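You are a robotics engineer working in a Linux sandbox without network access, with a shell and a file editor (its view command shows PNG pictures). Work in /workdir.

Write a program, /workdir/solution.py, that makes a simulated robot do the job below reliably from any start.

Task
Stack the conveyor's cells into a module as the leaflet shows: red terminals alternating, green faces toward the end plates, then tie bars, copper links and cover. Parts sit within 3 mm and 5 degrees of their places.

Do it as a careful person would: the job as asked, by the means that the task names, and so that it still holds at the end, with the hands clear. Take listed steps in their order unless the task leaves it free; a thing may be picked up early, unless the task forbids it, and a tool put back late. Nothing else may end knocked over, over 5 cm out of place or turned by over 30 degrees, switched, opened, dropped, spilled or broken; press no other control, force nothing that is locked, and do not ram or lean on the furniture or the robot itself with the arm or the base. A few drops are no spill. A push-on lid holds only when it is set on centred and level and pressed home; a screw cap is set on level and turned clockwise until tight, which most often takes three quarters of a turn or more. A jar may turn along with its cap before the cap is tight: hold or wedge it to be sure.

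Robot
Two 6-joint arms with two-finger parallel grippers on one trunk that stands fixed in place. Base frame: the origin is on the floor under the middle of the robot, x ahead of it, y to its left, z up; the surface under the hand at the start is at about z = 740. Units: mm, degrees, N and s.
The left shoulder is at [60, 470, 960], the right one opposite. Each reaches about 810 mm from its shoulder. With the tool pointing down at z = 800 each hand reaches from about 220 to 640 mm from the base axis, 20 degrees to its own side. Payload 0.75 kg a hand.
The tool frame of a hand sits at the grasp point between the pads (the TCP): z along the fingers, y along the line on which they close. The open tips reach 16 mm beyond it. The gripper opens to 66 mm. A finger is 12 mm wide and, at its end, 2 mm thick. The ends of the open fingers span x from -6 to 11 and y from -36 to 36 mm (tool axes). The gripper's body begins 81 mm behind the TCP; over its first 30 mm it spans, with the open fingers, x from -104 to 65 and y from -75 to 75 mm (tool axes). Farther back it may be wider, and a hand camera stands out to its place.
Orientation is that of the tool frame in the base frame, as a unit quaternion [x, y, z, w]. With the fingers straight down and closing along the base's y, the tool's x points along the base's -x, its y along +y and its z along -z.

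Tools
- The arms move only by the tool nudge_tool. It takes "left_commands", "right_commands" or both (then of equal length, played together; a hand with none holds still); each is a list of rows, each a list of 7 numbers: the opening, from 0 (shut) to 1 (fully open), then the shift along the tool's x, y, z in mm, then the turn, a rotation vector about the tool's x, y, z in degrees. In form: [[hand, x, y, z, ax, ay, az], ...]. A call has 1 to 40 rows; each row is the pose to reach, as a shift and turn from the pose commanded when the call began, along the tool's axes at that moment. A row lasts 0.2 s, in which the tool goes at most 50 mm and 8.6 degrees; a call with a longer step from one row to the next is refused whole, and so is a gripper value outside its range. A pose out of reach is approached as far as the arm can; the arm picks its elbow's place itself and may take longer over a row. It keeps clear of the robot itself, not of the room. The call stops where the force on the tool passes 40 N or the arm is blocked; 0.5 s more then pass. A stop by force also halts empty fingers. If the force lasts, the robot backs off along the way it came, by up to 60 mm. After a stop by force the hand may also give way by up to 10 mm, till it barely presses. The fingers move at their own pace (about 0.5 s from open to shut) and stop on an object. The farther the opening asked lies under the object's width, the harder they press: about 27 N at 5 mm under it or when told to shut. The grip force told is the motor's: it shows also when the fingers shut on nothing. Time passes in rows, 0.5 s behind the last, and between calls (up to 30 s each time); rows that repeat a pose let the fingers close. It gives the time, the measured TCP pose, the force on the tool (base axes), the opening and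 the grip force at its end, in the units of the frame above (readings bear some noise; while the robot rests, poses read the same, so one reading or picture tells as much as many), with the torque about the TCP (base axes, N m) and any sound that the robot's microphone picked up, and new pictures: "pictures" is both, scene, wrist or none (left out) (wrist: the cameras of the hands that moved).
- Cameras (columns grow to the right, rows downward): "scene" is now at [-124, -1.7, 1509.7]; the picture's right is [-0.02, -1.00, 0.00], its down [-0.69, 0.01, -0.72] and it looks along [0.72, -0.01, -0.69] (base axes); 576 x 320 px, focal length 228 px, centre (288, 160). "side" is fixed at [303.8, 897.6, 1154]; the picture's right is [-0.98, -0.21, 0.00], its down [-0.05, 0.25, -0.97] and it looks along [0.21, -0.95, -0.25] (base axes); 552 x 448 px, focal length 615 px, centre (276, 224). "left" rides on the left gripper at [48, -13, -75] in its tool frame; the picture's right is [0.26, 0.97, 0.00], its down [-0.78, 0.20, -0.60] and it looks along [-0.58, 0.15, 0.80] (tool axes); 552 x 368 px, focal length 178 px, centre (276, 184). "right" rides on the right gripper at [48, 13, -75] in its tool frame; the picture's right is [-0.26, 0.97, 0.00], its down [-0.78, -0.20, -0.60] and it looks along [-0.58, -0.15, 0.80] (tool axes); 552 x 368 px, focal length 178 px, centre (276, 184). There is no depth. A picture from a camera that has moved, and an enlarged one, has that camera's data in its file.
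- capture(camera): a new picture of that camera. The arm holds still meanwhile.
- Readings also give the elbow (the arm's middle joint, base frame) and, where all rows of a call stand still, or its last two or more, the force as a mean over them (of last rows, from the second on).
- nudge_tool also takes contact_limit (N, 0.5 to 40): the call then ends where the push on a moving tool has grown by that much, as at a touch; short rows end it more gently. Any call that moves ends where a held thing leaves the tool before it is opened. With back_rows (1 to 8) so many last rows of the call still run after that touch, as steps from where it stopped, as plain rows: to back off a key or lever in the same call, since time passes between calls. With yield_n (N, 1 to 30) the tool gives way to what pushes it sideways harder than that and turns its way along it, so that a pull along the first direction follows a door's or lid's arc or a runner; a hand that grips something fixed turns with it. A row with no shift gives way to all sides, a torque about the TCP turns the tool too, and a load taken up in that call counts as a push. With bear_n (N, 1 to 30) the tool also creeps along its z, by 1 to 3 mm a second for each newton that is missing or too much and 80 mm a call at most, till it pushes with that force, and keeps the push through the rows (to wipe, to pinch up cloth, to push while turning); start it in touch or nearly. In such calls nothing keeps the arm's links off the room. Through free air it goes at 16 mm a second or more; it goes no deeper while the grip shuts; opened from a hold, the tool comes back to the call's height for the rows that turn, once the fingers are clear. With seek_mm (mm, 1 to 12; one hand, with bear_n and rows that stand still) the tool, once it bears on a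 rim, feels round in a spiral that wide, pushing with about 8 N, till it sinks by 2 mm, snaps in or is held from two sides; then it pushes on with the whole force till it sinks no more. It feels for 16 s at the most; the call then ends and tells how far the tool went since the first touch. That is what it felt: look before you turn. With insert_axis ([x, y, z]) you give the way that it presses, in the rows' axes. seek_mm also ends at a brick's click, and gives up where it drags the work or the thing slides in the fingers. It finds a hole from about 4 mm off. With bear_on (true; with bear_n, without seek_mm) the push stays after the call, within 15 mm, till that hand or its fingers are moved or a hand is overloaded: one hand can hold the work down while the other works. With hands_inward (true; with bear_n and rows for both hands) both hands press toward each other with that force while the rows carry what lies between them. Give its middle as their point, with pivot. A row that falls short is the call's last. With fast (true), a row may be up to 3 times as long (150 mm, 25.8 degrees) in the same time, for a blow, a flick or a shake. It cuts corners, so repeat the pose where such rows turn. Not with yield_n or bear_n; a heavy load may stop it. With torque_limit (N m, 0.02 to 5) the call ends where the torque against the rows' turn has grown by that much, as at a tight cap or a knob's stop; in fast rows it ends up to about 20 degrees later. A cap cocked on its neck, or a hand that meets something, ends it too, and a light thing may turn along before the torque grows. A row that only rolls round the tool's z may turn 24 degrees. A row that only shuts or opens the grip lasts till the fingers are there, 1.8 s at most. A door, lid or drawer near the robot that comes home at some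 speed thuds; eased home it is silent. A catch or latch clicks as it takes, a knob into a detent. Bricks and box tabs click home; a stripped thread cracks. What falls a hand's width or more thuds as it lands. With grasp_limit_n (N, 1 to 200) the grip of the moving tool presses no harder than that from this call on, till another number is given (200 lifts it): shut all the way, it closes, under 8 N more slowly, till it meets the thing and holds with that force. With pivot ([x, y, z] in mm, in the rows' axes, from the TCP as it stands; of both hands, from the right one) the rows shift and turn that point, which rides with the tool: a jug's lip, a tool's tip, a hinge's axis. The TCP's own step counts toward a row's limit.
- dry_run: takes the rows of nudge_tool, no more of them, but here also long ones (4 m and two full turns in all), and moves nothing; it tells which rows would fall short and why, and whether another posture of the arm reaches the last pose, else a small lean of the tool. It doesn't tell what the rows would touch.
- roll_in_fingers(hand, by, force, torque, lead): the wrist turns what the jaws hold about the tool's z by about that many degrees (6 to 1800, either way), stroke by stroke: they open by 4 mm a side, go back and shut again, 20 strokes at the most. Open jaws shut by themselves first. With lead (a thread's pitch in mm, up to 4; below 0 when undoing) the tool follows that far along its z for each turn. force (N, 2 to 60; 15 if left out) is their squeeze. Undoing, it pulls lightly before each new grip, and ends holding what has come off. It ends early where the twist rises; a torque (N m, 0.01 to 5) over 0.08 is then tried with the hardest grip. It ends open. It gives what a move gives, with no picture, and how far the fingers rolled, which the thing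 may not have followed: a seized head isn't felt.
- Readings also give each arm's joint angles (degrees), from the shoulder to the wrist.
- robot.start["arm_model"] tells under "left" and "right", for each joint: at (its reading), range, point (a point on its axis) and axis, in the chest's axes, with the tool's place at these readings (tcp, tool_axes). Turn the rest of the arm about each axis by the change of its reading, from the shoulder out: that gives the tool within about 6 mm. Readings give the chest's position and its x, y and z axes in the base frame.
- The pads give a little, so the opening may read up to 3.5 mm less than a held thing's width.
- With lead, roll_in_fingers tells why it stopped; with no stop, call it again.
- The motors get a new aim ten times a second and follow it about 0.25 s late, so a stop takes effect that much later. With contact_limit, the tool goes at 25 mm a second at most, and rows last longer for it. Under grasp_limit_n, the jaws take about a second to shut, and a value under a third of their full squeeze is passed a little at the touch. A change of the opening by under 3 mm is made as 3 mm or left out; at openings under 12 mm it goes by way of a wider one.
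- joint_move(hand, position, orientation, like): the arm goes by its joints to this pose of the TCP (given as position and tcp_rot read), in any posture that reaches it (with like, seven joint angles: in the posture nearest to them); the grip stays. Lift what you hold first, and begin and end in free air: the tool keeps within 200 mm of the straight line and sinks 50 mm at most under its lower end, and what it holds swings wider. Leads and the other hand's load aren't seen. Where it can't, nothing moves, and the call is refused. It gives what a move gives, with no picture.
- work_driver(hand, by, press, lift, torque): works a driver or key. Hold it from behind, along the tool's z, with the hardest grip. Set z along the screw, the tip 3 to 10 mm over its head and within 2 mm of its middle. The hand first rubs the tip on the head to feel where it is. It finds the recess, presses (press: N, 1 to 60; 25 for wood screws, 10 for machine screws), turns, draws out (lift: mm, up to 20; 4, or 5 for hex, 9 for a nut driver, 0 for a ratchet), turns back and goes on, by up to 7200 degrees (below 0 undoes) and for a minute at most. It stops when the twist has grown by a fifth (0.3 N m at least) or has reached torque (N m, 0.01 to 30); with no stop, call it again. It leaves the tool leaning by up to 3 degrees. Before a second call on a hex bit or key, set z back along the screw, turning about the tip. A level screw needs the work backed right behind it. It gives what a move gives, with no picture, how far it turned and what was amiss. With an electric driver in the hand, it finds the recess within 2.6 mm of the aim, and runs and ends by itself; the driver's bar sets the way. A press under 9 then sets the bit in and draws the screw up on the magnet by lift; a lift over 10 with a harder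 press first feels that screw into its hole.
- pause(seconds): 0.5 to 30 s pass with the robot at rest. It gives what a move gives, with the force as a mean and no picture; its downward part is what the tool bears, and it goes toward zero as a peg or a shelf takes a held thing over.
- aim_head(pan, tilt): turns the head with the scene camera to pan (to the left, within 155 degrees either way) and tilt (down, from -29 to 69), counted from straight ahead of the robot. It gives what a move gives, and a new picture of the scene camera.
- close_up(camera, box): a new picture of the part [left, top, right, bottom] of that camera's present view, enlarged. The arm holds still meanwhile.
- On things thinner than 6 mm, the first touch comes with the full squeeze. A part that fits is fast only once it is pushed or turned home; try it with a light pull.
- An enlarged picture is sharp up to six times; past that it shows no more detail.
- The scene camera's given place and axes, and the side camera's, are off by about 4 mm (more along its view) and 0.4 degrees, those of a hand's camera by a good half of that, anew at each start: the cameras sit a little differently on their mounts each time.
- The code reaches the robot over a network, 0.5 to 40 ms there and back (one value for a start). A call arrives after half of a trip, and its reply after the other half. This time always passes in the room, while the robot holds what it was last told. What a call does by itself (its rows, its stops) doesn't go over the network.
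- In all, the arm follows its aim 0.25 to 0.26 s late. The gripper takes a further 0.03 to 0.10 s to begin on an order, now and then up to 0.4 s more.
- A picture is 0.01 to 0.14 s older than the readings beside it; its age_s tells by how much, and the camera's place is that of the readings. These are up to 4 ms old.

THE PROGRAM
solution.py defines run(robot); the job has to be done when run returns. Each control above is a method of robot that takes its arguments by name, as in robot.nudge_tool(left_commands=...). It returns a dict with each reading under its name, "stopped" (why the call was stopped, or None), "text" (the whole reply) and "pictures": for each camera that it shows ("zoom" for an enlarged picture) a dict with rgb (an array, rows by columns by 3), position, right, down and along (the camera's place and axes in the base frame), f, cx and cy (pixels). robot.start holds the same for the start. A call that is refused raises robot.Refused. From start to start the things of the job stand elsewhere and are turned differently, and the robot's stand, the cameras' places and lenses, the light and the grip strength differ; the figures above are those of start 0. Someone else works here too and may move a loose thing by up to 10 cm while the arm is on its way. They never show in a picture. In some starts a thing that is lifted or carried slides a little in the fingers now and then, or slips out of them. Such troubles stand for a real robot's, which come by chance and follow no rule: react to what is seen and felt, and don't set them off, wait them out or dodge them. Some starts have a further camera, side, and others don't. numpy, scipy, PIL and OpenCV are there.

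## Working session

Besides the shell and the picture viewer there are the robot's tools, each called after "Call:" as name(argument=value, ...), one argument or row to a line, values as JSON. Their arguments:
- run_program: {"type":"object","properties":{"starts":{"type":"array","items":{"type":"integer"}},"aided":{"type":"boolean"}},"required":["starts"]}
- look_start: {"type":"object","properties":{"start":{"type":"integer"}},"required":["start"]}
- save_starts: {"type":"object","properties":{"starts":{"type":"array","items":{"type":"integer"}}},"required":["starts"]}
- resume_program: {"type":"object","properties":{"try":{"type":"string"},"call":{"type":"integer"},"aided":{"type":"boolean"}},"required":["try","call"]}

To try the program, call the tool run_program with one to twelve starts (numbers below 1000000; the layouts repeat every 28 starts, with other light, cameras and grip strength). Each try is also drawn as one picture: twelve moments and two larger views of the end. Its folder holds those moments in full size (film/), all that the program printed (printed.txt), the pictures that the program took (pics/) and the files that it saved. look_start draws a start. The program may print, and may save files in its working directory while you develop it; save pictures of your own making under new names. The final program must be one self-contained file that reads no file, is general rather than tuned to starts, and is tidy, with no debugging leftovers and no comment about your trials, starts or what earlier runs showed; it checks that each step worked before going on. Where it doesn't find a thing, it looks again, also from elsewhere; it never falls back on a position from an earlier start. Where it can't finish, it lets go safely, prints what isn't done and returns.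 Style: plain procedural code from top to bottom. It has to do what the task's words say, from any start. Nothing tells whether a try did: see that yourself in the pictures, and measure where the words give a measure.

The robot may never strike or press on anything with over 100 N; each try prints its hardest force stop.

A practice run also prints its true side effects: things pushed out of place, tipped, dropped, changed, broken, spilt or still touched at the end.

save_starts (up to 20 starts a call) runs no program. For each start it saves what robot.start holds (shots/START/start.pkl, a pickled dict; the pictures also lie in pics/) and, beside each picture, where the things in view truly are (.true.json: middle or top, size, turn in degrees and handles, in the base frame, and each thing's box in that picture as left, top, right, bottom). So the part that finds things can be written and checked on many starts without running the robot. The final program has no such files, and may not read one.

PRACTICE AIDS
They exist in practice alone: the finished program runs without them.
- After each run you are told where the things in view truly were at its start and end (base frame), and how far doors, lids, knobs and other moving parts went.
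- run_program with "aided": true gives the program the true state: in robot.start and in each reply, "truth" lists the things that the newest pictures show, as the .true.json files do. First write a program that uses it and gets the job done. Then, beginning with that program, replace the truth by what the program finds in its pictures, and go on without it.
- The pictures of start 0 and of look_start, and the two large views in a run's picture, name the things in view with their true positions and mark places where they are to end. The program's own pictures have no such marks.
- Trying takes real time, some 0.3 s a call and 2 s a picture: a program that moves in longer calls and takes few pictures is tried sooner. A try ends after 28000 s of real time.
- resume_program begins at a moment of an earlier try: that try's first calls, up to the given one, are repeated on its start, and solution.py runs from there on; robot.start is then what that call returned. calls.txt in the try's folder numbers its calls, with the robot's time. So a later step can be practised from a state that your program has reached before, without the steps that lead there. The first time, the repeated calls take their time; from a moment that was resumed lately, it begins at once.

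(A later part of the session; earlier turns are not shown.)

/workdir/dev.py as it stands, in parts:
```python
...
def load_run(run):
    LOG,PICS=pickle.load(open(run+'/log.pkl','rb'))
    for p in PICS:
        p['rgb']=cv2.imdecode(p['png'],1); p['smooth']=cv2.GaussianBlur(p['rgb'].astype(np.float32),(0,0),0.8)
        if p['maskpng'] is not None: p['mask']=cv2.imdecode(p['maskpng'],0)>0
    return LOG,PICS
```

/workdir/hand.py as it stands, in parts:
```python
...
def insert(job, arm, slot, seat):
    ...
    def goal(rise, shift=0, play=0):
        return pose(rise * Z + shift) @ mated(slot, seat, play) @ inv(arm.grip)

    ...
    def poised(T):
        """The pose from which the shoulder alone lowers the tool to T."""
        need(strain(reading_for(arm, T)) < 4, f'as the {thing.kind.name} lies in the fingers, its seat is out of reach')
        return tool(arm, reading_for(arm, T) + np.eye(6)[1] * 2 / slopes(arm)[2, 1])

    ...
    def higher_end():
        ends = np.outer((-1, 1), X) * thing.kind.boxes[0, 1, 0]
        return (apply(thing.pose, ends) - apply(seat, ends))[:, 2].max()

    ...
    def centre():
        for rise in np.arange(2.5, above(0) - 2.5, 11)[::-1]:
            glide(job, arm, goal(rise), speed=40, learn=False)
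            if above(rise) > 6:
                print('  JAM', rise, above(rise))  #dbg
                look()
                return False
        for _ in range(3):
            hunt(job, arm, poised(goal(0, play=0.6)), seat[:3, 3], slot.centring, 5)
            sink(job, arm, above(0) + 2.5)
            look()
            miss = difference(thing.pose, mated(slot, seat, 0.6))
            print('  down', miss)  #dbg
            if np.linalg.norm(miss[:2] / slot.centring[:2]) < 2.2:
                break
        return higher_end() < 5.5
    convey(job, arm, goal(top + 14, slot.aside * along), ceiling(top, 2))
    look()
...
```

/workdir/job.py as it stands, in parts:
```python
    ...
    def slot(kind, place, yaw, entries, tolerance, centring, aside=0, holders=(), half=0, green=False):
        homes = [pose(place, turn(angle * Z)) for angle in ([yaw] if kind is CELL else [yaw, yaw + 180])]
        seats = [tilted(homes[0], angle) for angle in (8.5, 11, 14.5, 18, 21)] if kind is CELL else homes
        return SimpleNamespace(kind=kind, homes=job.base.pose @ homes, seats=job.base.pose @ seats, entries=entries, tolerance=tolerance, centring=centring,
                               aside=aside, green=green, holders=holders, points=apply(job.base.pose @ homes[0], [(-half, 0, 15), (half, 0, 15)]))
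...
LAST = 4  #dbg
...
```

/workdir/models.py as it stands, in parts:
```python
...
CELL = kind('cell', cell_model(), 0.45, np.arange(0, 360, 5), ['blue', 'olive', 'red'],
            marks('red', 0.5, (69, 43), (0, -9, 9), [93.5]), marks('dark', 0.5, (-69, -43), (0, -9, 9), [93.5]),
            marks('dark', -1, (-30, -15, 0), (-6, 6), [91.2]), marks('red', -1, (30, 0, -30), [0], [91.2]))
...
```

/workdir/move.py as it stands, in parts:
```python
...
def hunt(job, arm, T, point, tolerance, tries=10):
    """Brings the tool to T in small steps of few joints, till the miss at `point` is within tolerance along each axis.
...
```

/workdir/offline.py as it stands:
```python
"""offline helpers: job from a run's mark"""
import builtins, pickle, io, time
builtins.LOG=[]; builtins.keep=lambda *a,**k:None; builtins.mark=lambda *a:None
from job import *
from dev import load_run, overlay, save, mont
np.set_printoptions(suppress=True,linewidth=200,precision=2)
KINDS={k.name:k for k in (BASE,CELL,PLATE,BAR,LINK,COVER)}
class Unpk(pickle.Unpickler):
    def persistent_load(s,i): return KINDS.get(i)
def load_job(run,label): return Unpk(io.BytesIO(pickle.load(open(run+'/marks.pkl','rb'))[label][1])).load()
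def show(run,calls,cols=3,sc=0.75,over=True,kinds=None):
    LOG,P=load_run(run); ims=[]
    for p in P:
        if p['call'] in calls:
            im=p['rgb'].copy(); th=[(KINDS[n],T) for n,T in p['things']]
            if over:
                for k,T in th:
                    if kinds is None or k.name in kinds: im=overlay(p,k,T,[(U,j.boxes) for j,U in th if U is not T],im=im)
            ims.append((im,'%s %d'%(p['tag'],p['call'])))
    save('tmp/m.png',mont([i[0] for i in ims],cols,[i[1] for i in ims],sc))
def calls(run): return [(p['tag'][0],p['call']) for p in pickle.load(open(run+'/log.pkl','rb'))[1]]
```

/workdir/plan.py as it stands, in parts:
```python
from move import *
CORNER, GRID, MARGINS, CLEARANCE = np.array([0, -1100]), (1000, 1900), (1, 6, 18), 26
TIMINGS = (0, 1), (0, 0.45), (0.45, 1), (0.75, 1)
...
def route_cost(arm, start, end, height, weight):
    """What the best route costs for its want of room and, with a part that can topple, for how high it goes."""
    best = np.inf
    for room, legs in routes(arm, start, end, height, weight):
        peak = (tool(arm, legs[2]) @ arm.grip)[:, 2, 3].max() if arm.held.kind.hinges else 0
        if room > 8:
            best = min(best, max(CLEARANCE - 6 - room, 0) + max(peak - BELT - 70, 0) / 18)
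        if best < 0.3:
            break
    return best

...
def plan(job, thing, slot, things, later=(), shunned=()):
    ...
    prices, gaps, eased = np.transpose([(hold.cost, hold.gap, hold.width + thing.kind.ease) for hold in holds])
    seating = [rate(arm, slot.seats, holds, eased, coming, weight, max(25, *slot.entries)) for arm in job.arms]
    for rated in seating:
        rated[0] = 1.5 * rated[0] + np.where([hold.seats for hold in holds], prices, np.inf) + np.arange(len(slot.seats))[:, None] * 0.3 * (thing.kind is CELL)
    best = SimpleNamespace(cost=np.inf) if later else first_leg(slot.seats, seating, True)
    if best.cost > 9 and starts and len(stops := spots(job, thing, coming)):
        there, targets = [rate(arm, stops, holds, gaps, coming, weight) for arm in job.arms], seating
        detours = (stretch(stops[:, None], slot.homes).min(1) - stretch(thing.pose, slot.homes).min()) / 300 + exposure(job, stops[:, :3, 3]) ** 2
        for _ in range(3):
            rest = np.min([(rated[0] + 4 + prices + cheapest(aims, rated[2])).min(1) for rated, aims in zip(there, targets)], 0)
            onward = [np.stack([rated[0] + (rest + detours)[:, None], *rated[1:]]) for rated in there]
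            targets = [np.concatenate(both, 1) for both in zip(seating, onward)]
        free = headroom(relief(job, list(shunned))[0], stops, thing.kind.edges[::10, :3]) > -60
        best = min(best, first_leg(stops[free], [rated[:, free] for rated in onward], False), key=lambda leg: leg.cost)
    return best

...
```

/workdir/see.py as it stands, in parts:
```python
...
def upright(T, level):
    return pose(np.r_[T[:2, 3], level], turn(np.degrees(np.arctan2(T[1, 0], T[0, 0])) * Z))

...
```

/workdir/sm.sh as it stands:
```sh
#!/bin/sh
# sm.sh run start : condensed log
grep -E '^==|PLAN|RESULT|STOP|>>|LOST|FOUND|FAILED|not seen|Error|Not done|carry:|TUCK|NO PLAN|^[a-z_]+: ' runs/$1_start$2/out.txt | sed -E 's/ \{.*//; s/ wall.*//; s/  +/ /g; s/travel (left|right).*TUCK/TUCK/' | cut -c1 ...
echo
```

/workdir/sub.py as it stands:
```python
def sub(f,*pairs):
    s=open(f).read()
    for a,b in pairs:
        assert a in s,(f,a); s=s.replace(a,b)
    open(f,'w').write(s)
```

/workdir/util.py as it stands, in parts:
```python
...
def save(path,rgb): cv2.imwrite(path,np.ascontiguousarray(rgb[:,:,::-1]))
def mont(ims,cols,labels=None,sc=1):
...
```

Call:
run_program(
  starts=[68,69,49,51],
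)

```text
start 68: the program ran to its end; ended at 587 s after 414 calls; force stops 0; side effects: none; picture: runs/036_start68/film.png
truly, at the start (base frame, mm): green-faced short cell middle [383.0, 17.0, 842.0], turned -180.0 degrees; short cell middle [455.0, 17.0, 842.0], turned -180.0 degrees; short cell middle [527.0, 17.0, 842.0], turned -180.0 degrees; short cell middle [599.0, 17.0, 842.0], turned -180.0 degrees; short cell middle [383.0, 183.0, 842.0], turned -180.0 degrees; short cell middle [455.0, 183.0, 842.0], turned -180.0 degrees; short cell middle [599.0, 183.0, 842.0], turned -180.0 degrees; green-faced short cell middle [527.0, 183.0, 842.0], turned -180.0 degrees; eared end plate middle [661.0, -400.0, 802.0], turned 17.0 degrees; tie bar middle [435.0, -624.0, 745.0], turned -91.0 degrees; eared end plate middle [668.0, -153.0, 802.0], turned -16.0 degrees; tie bar middle [556.0, -592.0, 745.0], turned -79.0 degrees; copper link middle [352.0, -266.0, 745.0], turned -117.0 degrees; copper link middle [370.0, -508.0, 745.0], turned 114.0 degrees; copper link middle [321.0, -723.0, 745.0], turned -66.0 degrees; copper link middle [351.0, -830.0, 745.0], turned -57.0 degrees
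truly, at the end (base frame, mm): green-faced short cell middle [502.0, -384.0, 816.0], turned -90.0 degrees; short cell middle [504.0, -328.0, 816.0], turned -90.0 degrees; short cell middle [527.0, 17.0, 842.0], turned -180.0 degrees; short cell middle [599.0, 17.0, 842.0], turned -180.0 degrees; short cell middle [504.0, -358.0, 816.0], turned 90.0 degrees; short cell middle [455.0, 183.0, 842.0], turned -180.0 degrees; short cell middle [599.0, 183.0, 842.0], turned -180.0 degrees; green-faced short cell middle [527.0, 183.0, 842.0], turned -180.0 degrees; eared end plate middle [661.0, -400.0, 802.0], turned 17.0 degrees; tie bar middle [435.0, -624.0, 745.0], turned -91.0 degrees; eared end plate middle [503.0, -407.0, 826.0], turned 90.0 degrees; tie bar middle [556.0, -592.0, 745.0], turned -79.0 degrees; copper link middle [352.0, -266.0, 745.0], turned -117.0 degrees; copper link middle [370.0, -508.0, 745.0], turned 114.0 degrees; copper link middle [321.0, -723.0, 745.0], turned -66.0 degrees; copper link middle [351.0, -830.0, 745.0], turned -57.0 degrees

start 69: the program ran to its end; ended at 471 s after 296 calls; force stops 0; side effects: none; picture: runs/036_start69/film.png
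truly, at the start (base frame, mm): green-faced short cell middle [333.0, 267.0, 842.0], turned -180.0 degrees; short cell middle [405.0, 267.0, 842.0], turned -180.0 degrees; short cell middle [477.0, 267.0, 842.0], turned -180.0 degrees; short cell middle [549.0, 267.0, 842.0], turned -180.0 degrees; short cell middle [333.0, 433.0, 842.0], turned -180.0 degrees; short cell middle [405.0, 433.0, 842.0], turned -180.0 degrees; short cell middle [549.0, 433.0, 842.0], turned -180.0 degrees; green-faced short cell middle [477.0, 433.0, 842.0], turned -180.0 degrees; eared end plate middle [655.0, -98.0, 802.0], turned 8.0 degrees; tie bar middle [400.0, -355.0, 745.0], turned -90.0 degrees; eared end plate middle [634.0, 103.0, 802.0], turned -2.0 degrees; tie bar middle [446.0, -377.0, 745.0], turned -88.0 degrees; copper link middle [281.0, -426.0, 745.0], turned -117.0 degrees; copper link middle [302.0, -101.0, 745.0], turned 56.0 degrees; copper link middle [291.0, -351.0, 745.0], turned 17.0 degrees; copper link middle [318.0, -519.0, 745.0], turned 113.0 degrees
truly, at the end (base frame, mm): green-faced short cell middle [453.0, -135.0, 816.0], turned -90.0 degrees; short cell middle [453.0, -107.0, 816.0], turned 90.0 degrees; short cell middle [453.0, -81.0, 816.0], turned -90.0 degrees; short cell middle [549.0, 267.0, 842.0], turned -180.0 degrees; short cell middle [333.0, 433.0, 842.0], turned -180.0 degrees; short cell middle [405.0, 433.0, 842.0], turned -180.0 degrees; short cell middle [549.0, 433.0, 842.0], turned -180.0 degrees; green-faced short cell middle [477.0, 433.0, 842.0], turned -180.0 degrees; eared end plate middle [454.0, -157.0, 826.0], turned -90.0 degrees; tie bar middle [400.0, -355.0, 745.0], turned -90.0 degrees; eared end plate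 middle [634.0, 103.0, 802.0], turned -2.0 degrees; tie bar middle [446.0, -377.0, 745.0], turned -88.0 degrees; copper link middle [281.0, -426.0, 745.0], turned -117.0 degrees; copper link middle [302.0, -101.0, 745.0], turned 56.0 degrees; copper link middle [291.0, -351.0, 745.0], turned 17.0 degrees; copper link middle [318.0, -519.0, 745.0], turned 113.0 degrees

start 49: the program ran to its end; ended at 855 s after 486 calls; force stops 0; side effects: none; picture: runs/036_start49/film.png
truly, at the start (base frame, mm): green-faced short cell middle [333.0, 167.0, 842.0], turned -180.0 degrees; short cell middle [405.0, 167.0, 842.0], turned -180.0 degrees; short cell middle [477.0, 167.0, 842.0], turned -180.0 degrees; short cell middle [549.0, 167.0, 842.0], turned -180.0 degrees; short cell middle [333.0, 333.0, 842.0], turned -180.0 degrees; short cell middle [405.0, 333.0, 842.0], turned -180.0 degrees; short cell middle [549.0, 333.0, 842.0], turned -180.0 degrees; green-faced short cell middle [477.0, 333.0, 842.0], turned -180.0 degrees; eared end plate middle [672.0, -150.0, 802.0], turned -3.0 degrees; tie bar middle [517.0, -458.0, 745.0], turned -84.0 degrees; eared end plate middle [625.0, 3.0, 802.0], turned 3.0 degrees; tie bar middle [440.0, -471.0, 745.0], turned -87.0 degrees; copper link middle [304.0, -332.0, 745.0], turned -36.0 degrees; copper link middle [340.0, -427.0, 745.0], turned -158.0 degrees; copper link middle [392.0, -556.0, 745.0], turned 112.0 degrees; copper link middle [319.0, -546.0, 745.0], turned 58.0 degrees
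truly, at the end (base frame, mm): green-faced short cell middle [453.0, -234.0, 816.0], turned -90.0 degrees; short cell middle [452.0, -208.0, 816.0], turned 90.0 degrees; short cell middle [477.0, 167.0, 842.0], turned -180.0 degrees; short cell middle [549.0, 167.0, 842.0], turned -180.0 degrees; short cell middle [333.0, 333.0, 842.0], turned -180.0 degrees; short cell middle [453.0, -180.0, 816.0], turned -90.0 degrees; short cell middle [549.0, 333.0, 842.0], turned -180.0 degrees; green-faced short cell middle [477.0, 333.0, 842.0], turned -180.0 degrees; eared end plate middle [532.0, -655.0, 802.0], turned 90.0 degrees; tie bar middle [517.0, -458.0, 745.0], turned -84.0 degrees; eared end plate middle [453.0, -256.0, 826.0], turned -90.0 degrees; tie bar middle [440.0, -471.0, 745.0], turned -87.0 degrees; copper link middle [304.0, -332.0, 745.0], turned -36.0 degrees; copper link middle [340.0, -427.0, 745.0], turned -158.0 degrees; copper link middle [392.0, -556.0, 745.0], turned 112.0 degrees; copper link middle [319.0, -546.0, 745.0], turned 58.0 degrees

start 51: the program ran to its end; ended at 644 s after 391 calls; force stops 0; side effects: none; picture: runs/036_start51/film.png
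truly, at the start (base frame, mm): green-faced short cell middle [333.0, 167.0, 842.0], turned -180.0 degrees; short cell middle [405.0, 167.0, 842.0], turned -180.0 degrees; short cell middle [477.0, 167.0, 842.0], turned -180.0 degrees; short cell middle [549.0, 167.0, 842.0], turned -180.0 degrees; short cell middle [333.0, 333.0, 842.0], turned -180.0 degrees; short cell middle [405.0, 333.0, 842.0], turned -180.0 degrees; short cell middle [549.0, 333.0, 842.0], turned -180.0 degrees; green-faced short cell middle [477.0, 333.0, 842.0], turned -180.0 degrees; eared end plate middle [658.0, -234.0, 802.0], turned 7.0 degrees; tie bar middle [405.0, -474.0, 745.0], turned -91.0 degrees; eared end plate middle [619.0, -42.0, 802.0], turned -12.0 degrees; tie bar middle [459.0, -466.0, 745.0], turned -90.0 degrees; copper link middle [287.0, -311.0, 745.0], turned -48.0 degrees; copper link middle [349.0, -420.0, 745.0], turned -10.0 degrees; copper link middle [370.0, -679.0, 745.0], turned 127.0 degrees; copper link middle [292.0, -609.0, 745.0], turned 90.0 degrees
truly, at the end (base frame, mm): green-faced short cell middle [452.0, -235.0, 816.0], turned -90.0 degrees; short cell middle [454.0, -179.0, 816.0], turned -90.0 degrees; short cell middle [477.0, 167.0, 842.0], turned -180.0 degrees; short cell middle [549.0, 167.0, 842.0], turned -180.0 degrees; short cell middle [453.0, -208.0, 816.0], turned 90.0 degrees; short cell middle [405.0, 333.0, 842.0], turned -180.0 degrees; short cell middle [549.0, 333.0, 842.0], turned -180.0 degrees; green-faced short cell middle [477.0, 333.0, 842.0], turned -180.0 degrees; eared end plate middle [572.0, -349.0, 802.0], turned 121.0 degrees; tie bar middle [405.0, -474.0, 745.0], turned -91.0 degrees; eared end plate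 middle [454.0, -257.0, 826.0], turned 90.0 degrees; tie bar middle [459.0, -466.0, 745.0], turned -90.0 degrees; copper link middle [287.0, -311.0, 745.0], turned -48.0 degrees; copper link middle [349.0, -420.0, 745.0], turned -10.0 degrees; copper link middle [370.0, -679.0, 745.0], turned 127.0 degrees; copper link middle [292.0, -609.0, 745.0], turned 90.0 degrees
```

```bash
cd /workdir; for s in 68 69 49 51; do echo "#### $s"; ./sm.sh 036 $s 900 | grep -v '^start\|^seen\|^$'; done; cat runs/036_start*/out.txt | grep '  watch' | awk '{print $2, $3}' | python3 -c "
import sys,numpy as np
a=np.loadtxt(sys.stdin); print(len(a)); print(np.percentile(a,[1,10,50,90,97,99,100],axis=0).T)"; grep -c 'held not seen' runs/036_start*/out.txt; grep -h '^== end' runs/036*/out.txt
```

```text
#### 68
s0 38: r c21 DRAGL45x q61H>42H(140,94,0); r c13 L60x q42>19(41,-27,24); r c4 L8 q34>29; R 0.89 [-0.61 -0.68 -0.07];
s1 116:
p 116: r c14 D48L15a11 q42H>45Ht21/69; r c8 D49L8 q35>31t18/95; R 0.89 [-0.81 -0.19 -0.46];
s2 219: l c11 D48L15 q31>38H(-124,306,50); r c11 D48L15a5 q43H>47Ht21/65; R 0.87 [ 0.09 -0.53 -0.22];
s3 319: r c11 D47L23 q52H>56Ht21/50; R 0.87 [ 0.54 1.81 -0.14];
end 414:
#### 69
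s0 44: r c15 L52x q52H>60H(101,-195,0);
    >> 52 nudge_tool stopped in row 6 (right hand): the held thing left the tool; the commanded pose is now the m
 {STOP [657.17 -99.88 897.69] [ 39.97 51.07 53.63 -43.25 35.98 -122.61] 0.0} {carry: the part has slipped out of the fingers} {FAILED} {LOST end plate [662.58 -99.94 773.09]} {FOUND end plate [ 659.38 -100.61 739.95] 0 [ -3.2 -0.66 -33.14 0.7 -2.21 -0.04]} r c16 L45x q53H>61H(122,-495,0); r c4 L8 q43>38; R 0.92 [0.78 0.43 0.02];
s1 102:
p 102: l c12 D49L8 q9>42H(-139,45,0); r c11 D50L0 q48H>58Ht21/44; R 0.88 [-0.17 0.33 0.02];
s2 177: l c11 D47L23 q29>61Ht21/41; R 0.86 [0.36 1.13 0.22];
s3 226: l c9 D48L15 q28>57Ht21/47; R 0.87 [ 0.33 0.84 -0.16];
end 296:
#### 49
s0 42: r c38 L60a30 q61H>64H(141,87,0);
    >> 51 nudge_tool stopped in row 8 (right hand): the held thing left the tool; the commanded pose is now the m
 {STOP [629.75 -46.08 924.33] [ 26.52 58.53 37.72 52.04 51. 109.64] 0.0} {carry: the part has slipped out of the fingers} {FAILED} {LOST end plate [632.59 -37.22 810.1 ]} {FOUND end plate [651.79 -29.68 739.91] 0 [ 19.2 7.54 -70.2 1.48 -0.4 -10.06]} r c26 L60a10 q58H>63H(161,27,0); r c13 L37x q49H>51(-39,-33,24); r c4 L8 q23>28;
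    >> 124 nudge_tool stopped in row 8 (right hand): the held thing left the tool; the commanded pose is now the 
 {STOP [ 453.43 -256.54 920.38] [26.86 26.69 79.48 3.51 82.12 25.55] 0.0} {carry: the part has slipped out of the fingers} {FAILED} {LOST end plate [ 451.16 -257.71 803.73]} {FOUND end plate [ 451.53 -255.43 764.27] 0 [ 0.37 2.28 -39.46 0.6 -0.45 0.71]} r c10 L8 q20>20;
    >> 141 nudge_tool stopped in row 4 (right hand): the held thing left the tool; the commanded pose is now the 
 {STOP [ 451.94 -255.31 947.4 ] [ 30.08 15.15 92.02 -3.73 66.11 -149.87] 0.0} {carry: the part has slipped out of the fingers} {FAILED} {LOST end plate [ 456.2 -254.4 831.44]} {FOUND end plate [ 452.23 -256. 764.42] 0 [ -3.97 -1.6 -67.01 -0.47 0.93 0.32]} r c11 L0 q24>24; R 0.94 [-0.13 0.6 0.03];
s1 179: r c16 L45x q55H>57(80,-513,0);
p 196: r c11 L8x q39>27(-59,-243,0); l c15 D49L8 q18>53H(-139,87,0); r c9 D49L8 q35>46Ht21/67; R 0.84 [-0.1 0.9 0.19];
s2 285: l c15 D49L8 q26>53H(-139,87,0); r c8 D49L8 q35>41Ht21/76; R 0.89 [-0.25 -0.79 0.15];
s3 373: l c12 D49L8 q17>53H(-139,87,0); {carry: the cell has slid in the fingers} {FAILED} l c12 D48L15 q19>54H(-139,57,0); r c7 D49L8 q38>55Ht21/50; R 0.82 [0.49 0.88 0.27];
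end 486:
#### 51
s0 40: r c11 L30x q43H>48(122,-204,0); r c21 DRAGL45 q63H>52H(141,6,0); r c11 L45x q40>23(41,-24,24); r c4 L8 q35>27; R 0.93 [ 0.53 -0.96 0.02];
s1 130:
p 130: l c15 D49L8 q18>51H(-139,95,0); r c8 D49L8 q36>43Ht18/73; R 0.89 [-0.69 -0.64 0.05];
s2 209: l c13 D40L15 q10>45H(-139,95,0); r c7 D49L8 q36>49Ht21/62; {carry: the cell has slid in the fingers} {FAILED} r c8 D48L15 q33>54Ht21/53; R 0.84 [-0.19 -0.38 0.25];
s3 317: l c15 D49L8 q27>51H(-139,95,0); r c7 D49L8 q36>53Ht21/54; R 0.8 [ 1.12 0.42 -0.18];
end 391:
198
[[-14.944  -9.13   -4.35    4.26    9.     10.212  11.4  ]
 [-16.611  -9.7    -5.85    1.13    2.609   3.609   4.2  ]]
runs/036_start49/out.txt:0
runs/036_start51/out.txt:0
runs/036_start68/out.txt:0
runs/036_start69/out.txt:0
== end call 486 t 855 wall 1300 cpu 182 {'joint_move': 12, 'aim_head': 3, 'close_up': 135, 'nudge_tool': 964}
== end call 391 t 644 wall 972 cpu 101 {'joint_move': 10, 'aim_head': 3, 'close_up': 107, 'nudge_tool': 743}
== end call 414 t 587 wall 916 cpu 83 {'joint_move': 11, 'aim_head': 3, 'close_up': 115, 'nudge_tool': 696}
== end call 296 t 471 wall 711 cpu 72 {'joint_move': 11, 'aim_head': 3, 'close_up': 91, 'nudge_tool': 529}
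```

```bash
cd /workdir && for s in 68 69 49 51; do echo "#### $s"; awk '/^PLAN.*cell/{p=1} p' runs/036_start$s/out.txt | grep -E 'PLAN.*t[12]|  down|RESULT|other|JAM|before' | sed -E 's/ +/ /g; s/ cell \[[^]]*\]$//; s/ other (cell|end plate)/ o/' | awk '/^PLAN/{printf "\n%s\n", $0; next} /before/{sub(/\] .*/,"]")} {printf "%s", $0}' | cut -c1-330; done
```

```text
#### 68

PLAN r c14 D48L15a11 q42H>45Ht21/69

PLAN r c8 D49L8 q35>31t18/95
 before [ 0.5 4.52 1.59 -0.73 -0.12 -0.51] down [-0.77 0.58 0.12 -0.16 -0.19 0.17] RESULT cell 0.89 [-0.81 -0.19 -0.46] o 0.94 [-0.85 0.31 0.01]
PLAN r c11 D48L15a5 q43H>47Ht21/65
 before [ 0.48 3.38 1.8 0.65 -0.51 0.16] down [ 0.6 0.67 0.3 -0.22 -0.02 -0.37] RESULT cell 0.87 [ 0.09 -0.53 -0.22] o 0.88 [-1.06 -0.1 -0. ] o 0.91 [-0.89 0.31 -0.43]
PLAN r c11 D47L23 q52H>56Ht21/50
 before [-0.27 3.97 1.14 0.91 -0.28 0.19] before [ 0.44 4.48 2.71 -0.24 -0.55 0.34] down [-0.28 2.82 0.55 -1.48 0.17 0.19] down [ 0.16 2.83 1.67 -1.7 0.17 0.13] down [ 0.23 2.98 0.54 -1.07 0.3 0. ] RESULT cell 0.87 [ 0.54 1.81 -0.14] o 0.87 [ 0.46 -0.92 -0.14] o 0.92 [-0.6 -0.49 0.13] o 0.89 [-0.33 0.03 -0.26]
#### 69

PLAN r c11 D50L0 q48H>58Ht21/44
 before [ 0.33 5.11 0.68 0.72 -0.38 0.12] down [-0.03 0.11 -0.32 -0.79 -0.05 -0.31] RESULT cell 0.88 [-0.17 0.33 0.02] o 0.94 [0.7 0.3 0.02]
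PLAN l c11 D47L23 q29>61Ht21/41
 before [ 0.31 2.86 1.88 -0.26 0.34 -0.16] down [ 0.53 0.61 -0.04 -0.3 0.03 0.02] RESULT cell 0.86 [0.36 1.13 0.22] o 0.84 [0.09 0.85 0.11] o 0.91 [ 1.08 1.22 -0.17]
PLAN l c9 D48L15 q28>57Ht21/47
 before [ 0.57 3.57 1.9 -0.24 0.02 0. ] down [ 0.1 1.22 -0.11 -0.1 -0.04 0. ] down [ 1.07 0.05 2.02 -0.51 0.07 -0.21] RESULT cell 0.87 [ 0.33 0.84 -0.16] o 0.85 [ 0.1 1.02 -0.21] o 0.89 [-0.33 0.84 -0.37] o 0.79 [ 0.46 1.32 -0.06]
#### 49

PLAN r c9 D49L8 q35>46Ht21/67
 before [-0.35 3.12 -0.43 0.74 -0.44 0.29] down [-0.17 0.73 0.63 -0.11 0.04 0.03] RESULT cell 0.84 [-0.1 0.9 0.19] o 0.93 [0.35 1.23 0.14]
PLAN r c8 D49L8 q35>41Ht21/76
 before [ 0.68 5.54 2.12 1.12 -0.6 0.19] down [-0.5 -0.41 -0.35 0.18 0.11 0.5 ] RESULT cell 0.89 [-0.25 -0.79 0.15] o 0.88 [-0.07 -0.73 0.08] o 0.94 [ 0.19 -0.07 0.25]
PLAN r c7 D49L8 q38>55Ht21/50
 before [ 0.08 4.7 1.19 0.89 -0.28 0.08] down [ 0.34 1.93 -0.37 -0.48 0.23 0.16] down [ 0.51 0.51 -0.44 -1.23 0.21 0.03] RESULT cell 0.82 [0.49 0.88 0.27] o 0.88 [-0.07 0.84 0.57] o 0.84 [0.17 1.3 0.81] o 0.9 [0.67 2.07 0.3 ]
#### 51

PLAN r c8 D49L8 q36>43Ht18/73
 before [ 0.42 1.69 2.34 0.53 -0.61 0.38] down [-0.9 0.59 1.17 -0.54 -0.04 -0.14] RESULT cell 0.89 [-0.69 -0.64 0.05] o 0.92 [0.72 0.28 0.12]
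PLAN r c7 D49L8 q36>49Ht21/62

PLAN r c8 D48L15 q33>54Ht21/53
 before [ 0.59 5.82 1.54 0.67 -0.37 -0.16] down [-0.83 1.16 0.51 -0.66 0.23 0.12] down [-0.32 0.07 1.8 -1.52 0.01 0.1 ] RESULT cell 0.84 [-0.19 -0.38 0.25] o 0.87 [-0.55 0.06 0.54] o 0.9 [0.83 0.51 0.27]
PLAN r c7 D49L8 q36>53Ht21/54
 before [ 0.03 4.14 0.79 0.55 -0.34 0.14] down [-0.13 -1.24 -0.15 0.3 0.68 0.18] down [-0.02 0.41 -0.15 0.57 0.66 0.11] RESULT cell 0.8 [ 1.12 0.42 -0.18] o 0.83 [ 0.22 -0.74 0.44] o 0.86 [ 0.04 -0.07 0.64] o 0.88 [1.25 0.64 0.29]
```

```bash
cd /workdir && awk '/== s3/{p=1} p' runs/036_start68/out.txt | grep -vE 'watch|held' | sed -E 's/ +/ /g' | cut -c1-150 | tail -32; python3 -c "
from offline import *
c=calls('runs/036_start68'); print(c[-8:])
show('runs/036_start68',[x[1] for x in c[-4:]],2,0.9,over=False)"; ls runs/036_start68/film
```

```text
 module 0.81 [ 0.57 -0.14 -0.45 -0.14 -0.14 0.12] [0.19 0.25 0.19 0.12 0.13 0.14]
 hunt 7 [ 0.14 1.77 0.27 -0.54 0.36 -0.34]
 module 0.81 [ 0.21 0.03 0.51 -0.03 -0.15 0.13] [0.23 0.42 0.31 0.14 0.13 0.15]
 hunt 10 [ 0.6 0.18 0.88 -0.81 0.06 -0.19]
 before [-0.27 3.97 1.14 0.91 -0.28 0.19] [ 23.99 53.54 50.96 -9.09 103.16 30.86]
 sink 8.5 4.7
 entered [-2.56 2.29 -3.4 0.64 0.46 0.34] -2.80886405158817
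 hunt 1 [ 0.21 0.27 -1.23 -0.06 0.17 -0. ]
 module 0.81 [-0.06 0.1 -0.14 -0.03 -0.04 0.08] [0.23 0.43 0.32 0.14 0.13 0.15]
 hunt 8 [ 0.47 -0.04 -0.78 0.34 0.33 -0.34]
 before [ 0.44 4.48 2.71 -0.24 -0.55 0.34] [ 24.55 54.02 50.03 -10.01 103.94 31.32]
 sink 9.7 9.8
 entered [-0.9 3.85 -6.95 -0.4 0.34 0.55] -6.5136976849884825
 hunt 5 [ 1.45 -1.83 -2.2 1.42 -0.19 -0.2 ]
 sink 6.2 3.8
 module 0.78 [ 0.1 -0.15 0.01 0.18 0.09 -0.05] [0.27 0.42 0.29 0.13 0.11 0.16]
 down [-0.28 2.82 0.55 -1.48 0.17 0.19]
 hunt 5 [-0.05 -2.07 1.7 1.92 -0.19 -0.29]
 sink 2.1 -0.8
 module 0.77 [-0.11 -0.17 -0.7 -0.04 -0.05 -0.15] [0.25 0.4 0.27 0.12 0.12 0.15]
 down [ 0.16 2.83 1.67 -1.7 0.17 0.13]
 hunt 5 [ 0.19 -2.53 0.79 1.17 -0.71 -0.19]
 sink 3.2 -0.0
 module 0.78 [-0. 0.01 0.6 -0.04 0.1 0.06] [0.24 0.38 0.26 0.12 0.11 0.13]
 down [ 0.23 2.98 0.54 -1.07 0.3 0. ]
 base 0.87 [-0.2 0.07 0.1 -0.03 -0.01 -0.18] [0.19 0.29 0.52 0.15 0.16 0.08]
 RESULT cell 0.87 [ 0.54 1.81 -0.14]
 other cell 0.87 [ 0.46 -0.92 -0.14]
 other cell 0.92 [-0.6 -0.49 0.13]
 other end plate 0.89 [-0.33 0.03 -0.26]
 travel right 113.0 [[45.0, 33.0, 115.0], [45.0, 33.0, 115.0], [-12.0, 99.0, 93.0], [-12.0, 99.0, 93.0]] 
== end call 414 t 587 wall 916 cpu 83 {'joint_move': 11, 'aim_head': 3, 'close_up': 115, 'nudge_tool': 696}
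[('r', 351), ('r', 353), ('r', 363), ('r', 377), ('r', 394), ('r', 401), ('r', 408), ('r', 411)]
00_0s.png
01_28s.png
02_54s.png
03_98s.png
04_128s.png
05_154s.png
06_212s.png
07_261s.png
08_324s.png
09_410s.png
10_482s.png
11_587s.png
```

View /workdir/tmp/m.png

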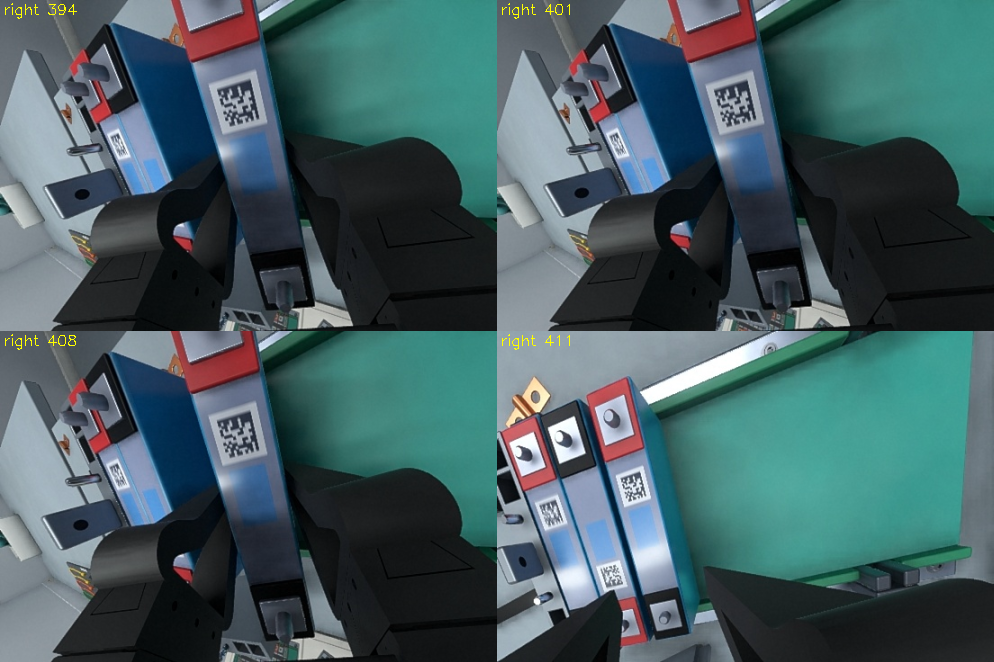

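```bash
cd /workdir && python3 - <<'EOF'
from sub import sub
sub('hand.py',
('''        for _ in range(3):
            hunt(job, arm, poised(goal(0, play=0.6)), seat[:3, 3], slot.centring, 5)
''','''        push = 0
        for count in range(3 + (thing.kind is CELL)):
            hunt(job, arm, poised(goal(0, push, 0.6)), seat[:3, 3], slot.centring, 5)
'''),
('''                break
        return higher_end() < 5.5''','''                break
            push = -side / 4 * min(count * miss[:3] @ along, 5)
        return higher_end() < 5.5'''))
sub('plan.py',('(1, 6, 18), 26','(1, 6, 18), 23'),('max(CLEARANCE - 6 - room, 0)','max(CLEARANCE - 4 - room, 0)'))
EOF
cat a30.py; for r in 034_start75 034_start69 029_start13 032_start36 031_start39 034_start49 032_start51; do echo "## $r"; grep -E 'LOST|FOUND|trace|^== end' runs/$r/out.txt | sed -E 's/ +/ /g; s/ \{.*//' | cut -c1-90 | head -8; done 2>&1 | head -60
```

```text
"""track_down on recorded losses, and the rise plan"""
from offline import *
import copy
for run,label,groups in (('runs/029_start13','s4',((237,238,239),(241,),(243,),(247,),(261,),(263,))),('runs/030_start39','p',((119,120,121),(123,),(125,),(129,),(145,)))):
    LOG_,P=load_run(run)
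    for cs in groups:
        job=load_job(run,label); job.misses=[]; thing=job.lost[0]; job.slots=slots(job)
        pics=[p for p in P if p['call'] in cs]
        job.things=[job.base]+[part(KINDS[n],T) for n,T in pics[0]['things'][1:]]
        t=time.time(); print(run,cs,thing.kind.name,thing.merit,thing.pose[:3,3])
        track_down(job,pics,thing); print('   %.1fs'%(time.time()-t))
        if not job.lost:
            for a in job.arms: a.held=None
            t=time.time(); leg=plan(job,thing,next_slot(job,thing),job.things); print('   plan %.1fs'%(time.time()-t), leg.cost<np.inf and desc(job,thing,leg))
## 034_start75
LOST cell [ 384.28 -134.5 782.61]
 trace 0.3 0.19
 trace 5 0.72
FOUND cell [ 370.58 -114.79 747.06] 90 [-26.42 22.32 -40.46 18.76 -94.53 9.38]
LOST copper link [ 452.19 -581.51 740. ]
 trace 0.3 0.95
FOUND copper link [ 404.87 -597.64 740.04] 0 [-47.32 -16.13 0.04 0. 0. -3. ]
== end call 554 t 1061 wall 1404 cpu 95
## 034_start69
LOST end plate [460.12 -62.78 810.44]
 trace 0.3 0.92
FOUND end plate [474.09 -62.82 764.25] 0 [ 13.98 -0.04 -46.18 1.95 1.36 0.11]
LOST cell [343.15 260.92 822.66]
 trace 0.3 0.63
 trace 5 0.74
FOUND cell [311.77 262.42 804.05] 93 [-31.38 1.5 -18.61 1.32 94.69 3.7 ]
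== end call 379 t 708 wall 1032 cpu 64
## 029_start13
LOST cell [381.83 253.3 927.99]
LOST cell [455.02 -38.1 824.93]
FOUND cell [458.27 -23.59 764. ] 0.51 [ 3.24 14.51 -60.93 11.31 -0.6 -11.17]
== end call 568 t 1232 wall 1710 cpu 119
## 032_start36
LOST cell [340.37 328.12 821.82]
 trace 0.3 0.77
FOUND cell [338.71 329.09 790. ] 0 [ -1.66 0.97 -31.82 0.53 0.96 -0.34]
LOST end plate [654.38 -44.77 739.49]
 trace 0.3 0.32
 trace 5 0.41
 trace 0.3 0.41
 trace 5 0.47
## 031_start39
grep: runs/031_start39/out.txt: No such file or directory
## 034_start49
LOST cell [405.82 165.47 847.31]
 trace 0.3 0.72
FOUND cell [405.9 169.86 790.49] 0 [ 0.08 4.39 -56.82 0.64 0.38 0.49]
LOST cell [541.67 152.26 854.49]
 trace 0.3 0.08
 trace 5 0.57
FOUND cell [563.23 164.29 808. ] 99 [ 21.56 12.03 -46.5 0.39 99.64 -1.29]
== end call 551 t 988 wall 1318 cpu 72
## 032_start51
LOST cell [528.94 111.94 954.25]
 trace 0.3 0.01
 trace 5 0.42
 trace 0.3 0.08
 trace 5 0.2
 trace 0.3 0.03
 trace 5 0.22
 trace 0.3 0.04
```

```bash
cd /workdir && cat > a39.py <<'EOF'
"""cases of lost things: first overview after each LOST"""
from offline import *
import re,glob
def cases(run):
    LOG_,P=load_run(run); out=[]; seen=set()
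    S=[p for p in P if p['tag']=='scene']
    for k in range(len(S)-2):
        if S[k+2]['call']==S[k]['call']+2 and S[k]['call']>20 and S[k]['call'] not in seen:
            out.append(S[k:k+3]); seen|={p['call'] for p in S[k:k+3]}
    return out
if __name__=='__main__':
    ims=[]
    for run,k,j in (('034_start75',0,1),('034_start69',1,0),('029_start13',0,0),('032_start36',1,1),('030_start39',0,1),('034_start49',1,0),('032_start51',0,0),('034_start68',0,0)):
        c=cases('runs/'+run); print(run,[g[0]['call'] for g in c])
        ims.append((c[k][j]['rgb'],'%s %d'%(run,c[k][j]['call'])))
    save('tmp/m.png',mont([i[0] for i in ims],2,[i[1] for i in ims],1.0))
EOF
python3 a39.py
```

```text
034_start75 [351, 376]
034_start69 [77, 130]
029_start13 [237, 358, 503]
032_start36 [340, 585, 682]
030_start39 [81, 119, 499, 584, 685, 838]
034_start49 [198, 416]
032_start51 [442, 526]
034_start68 [545, 561, 644]
```

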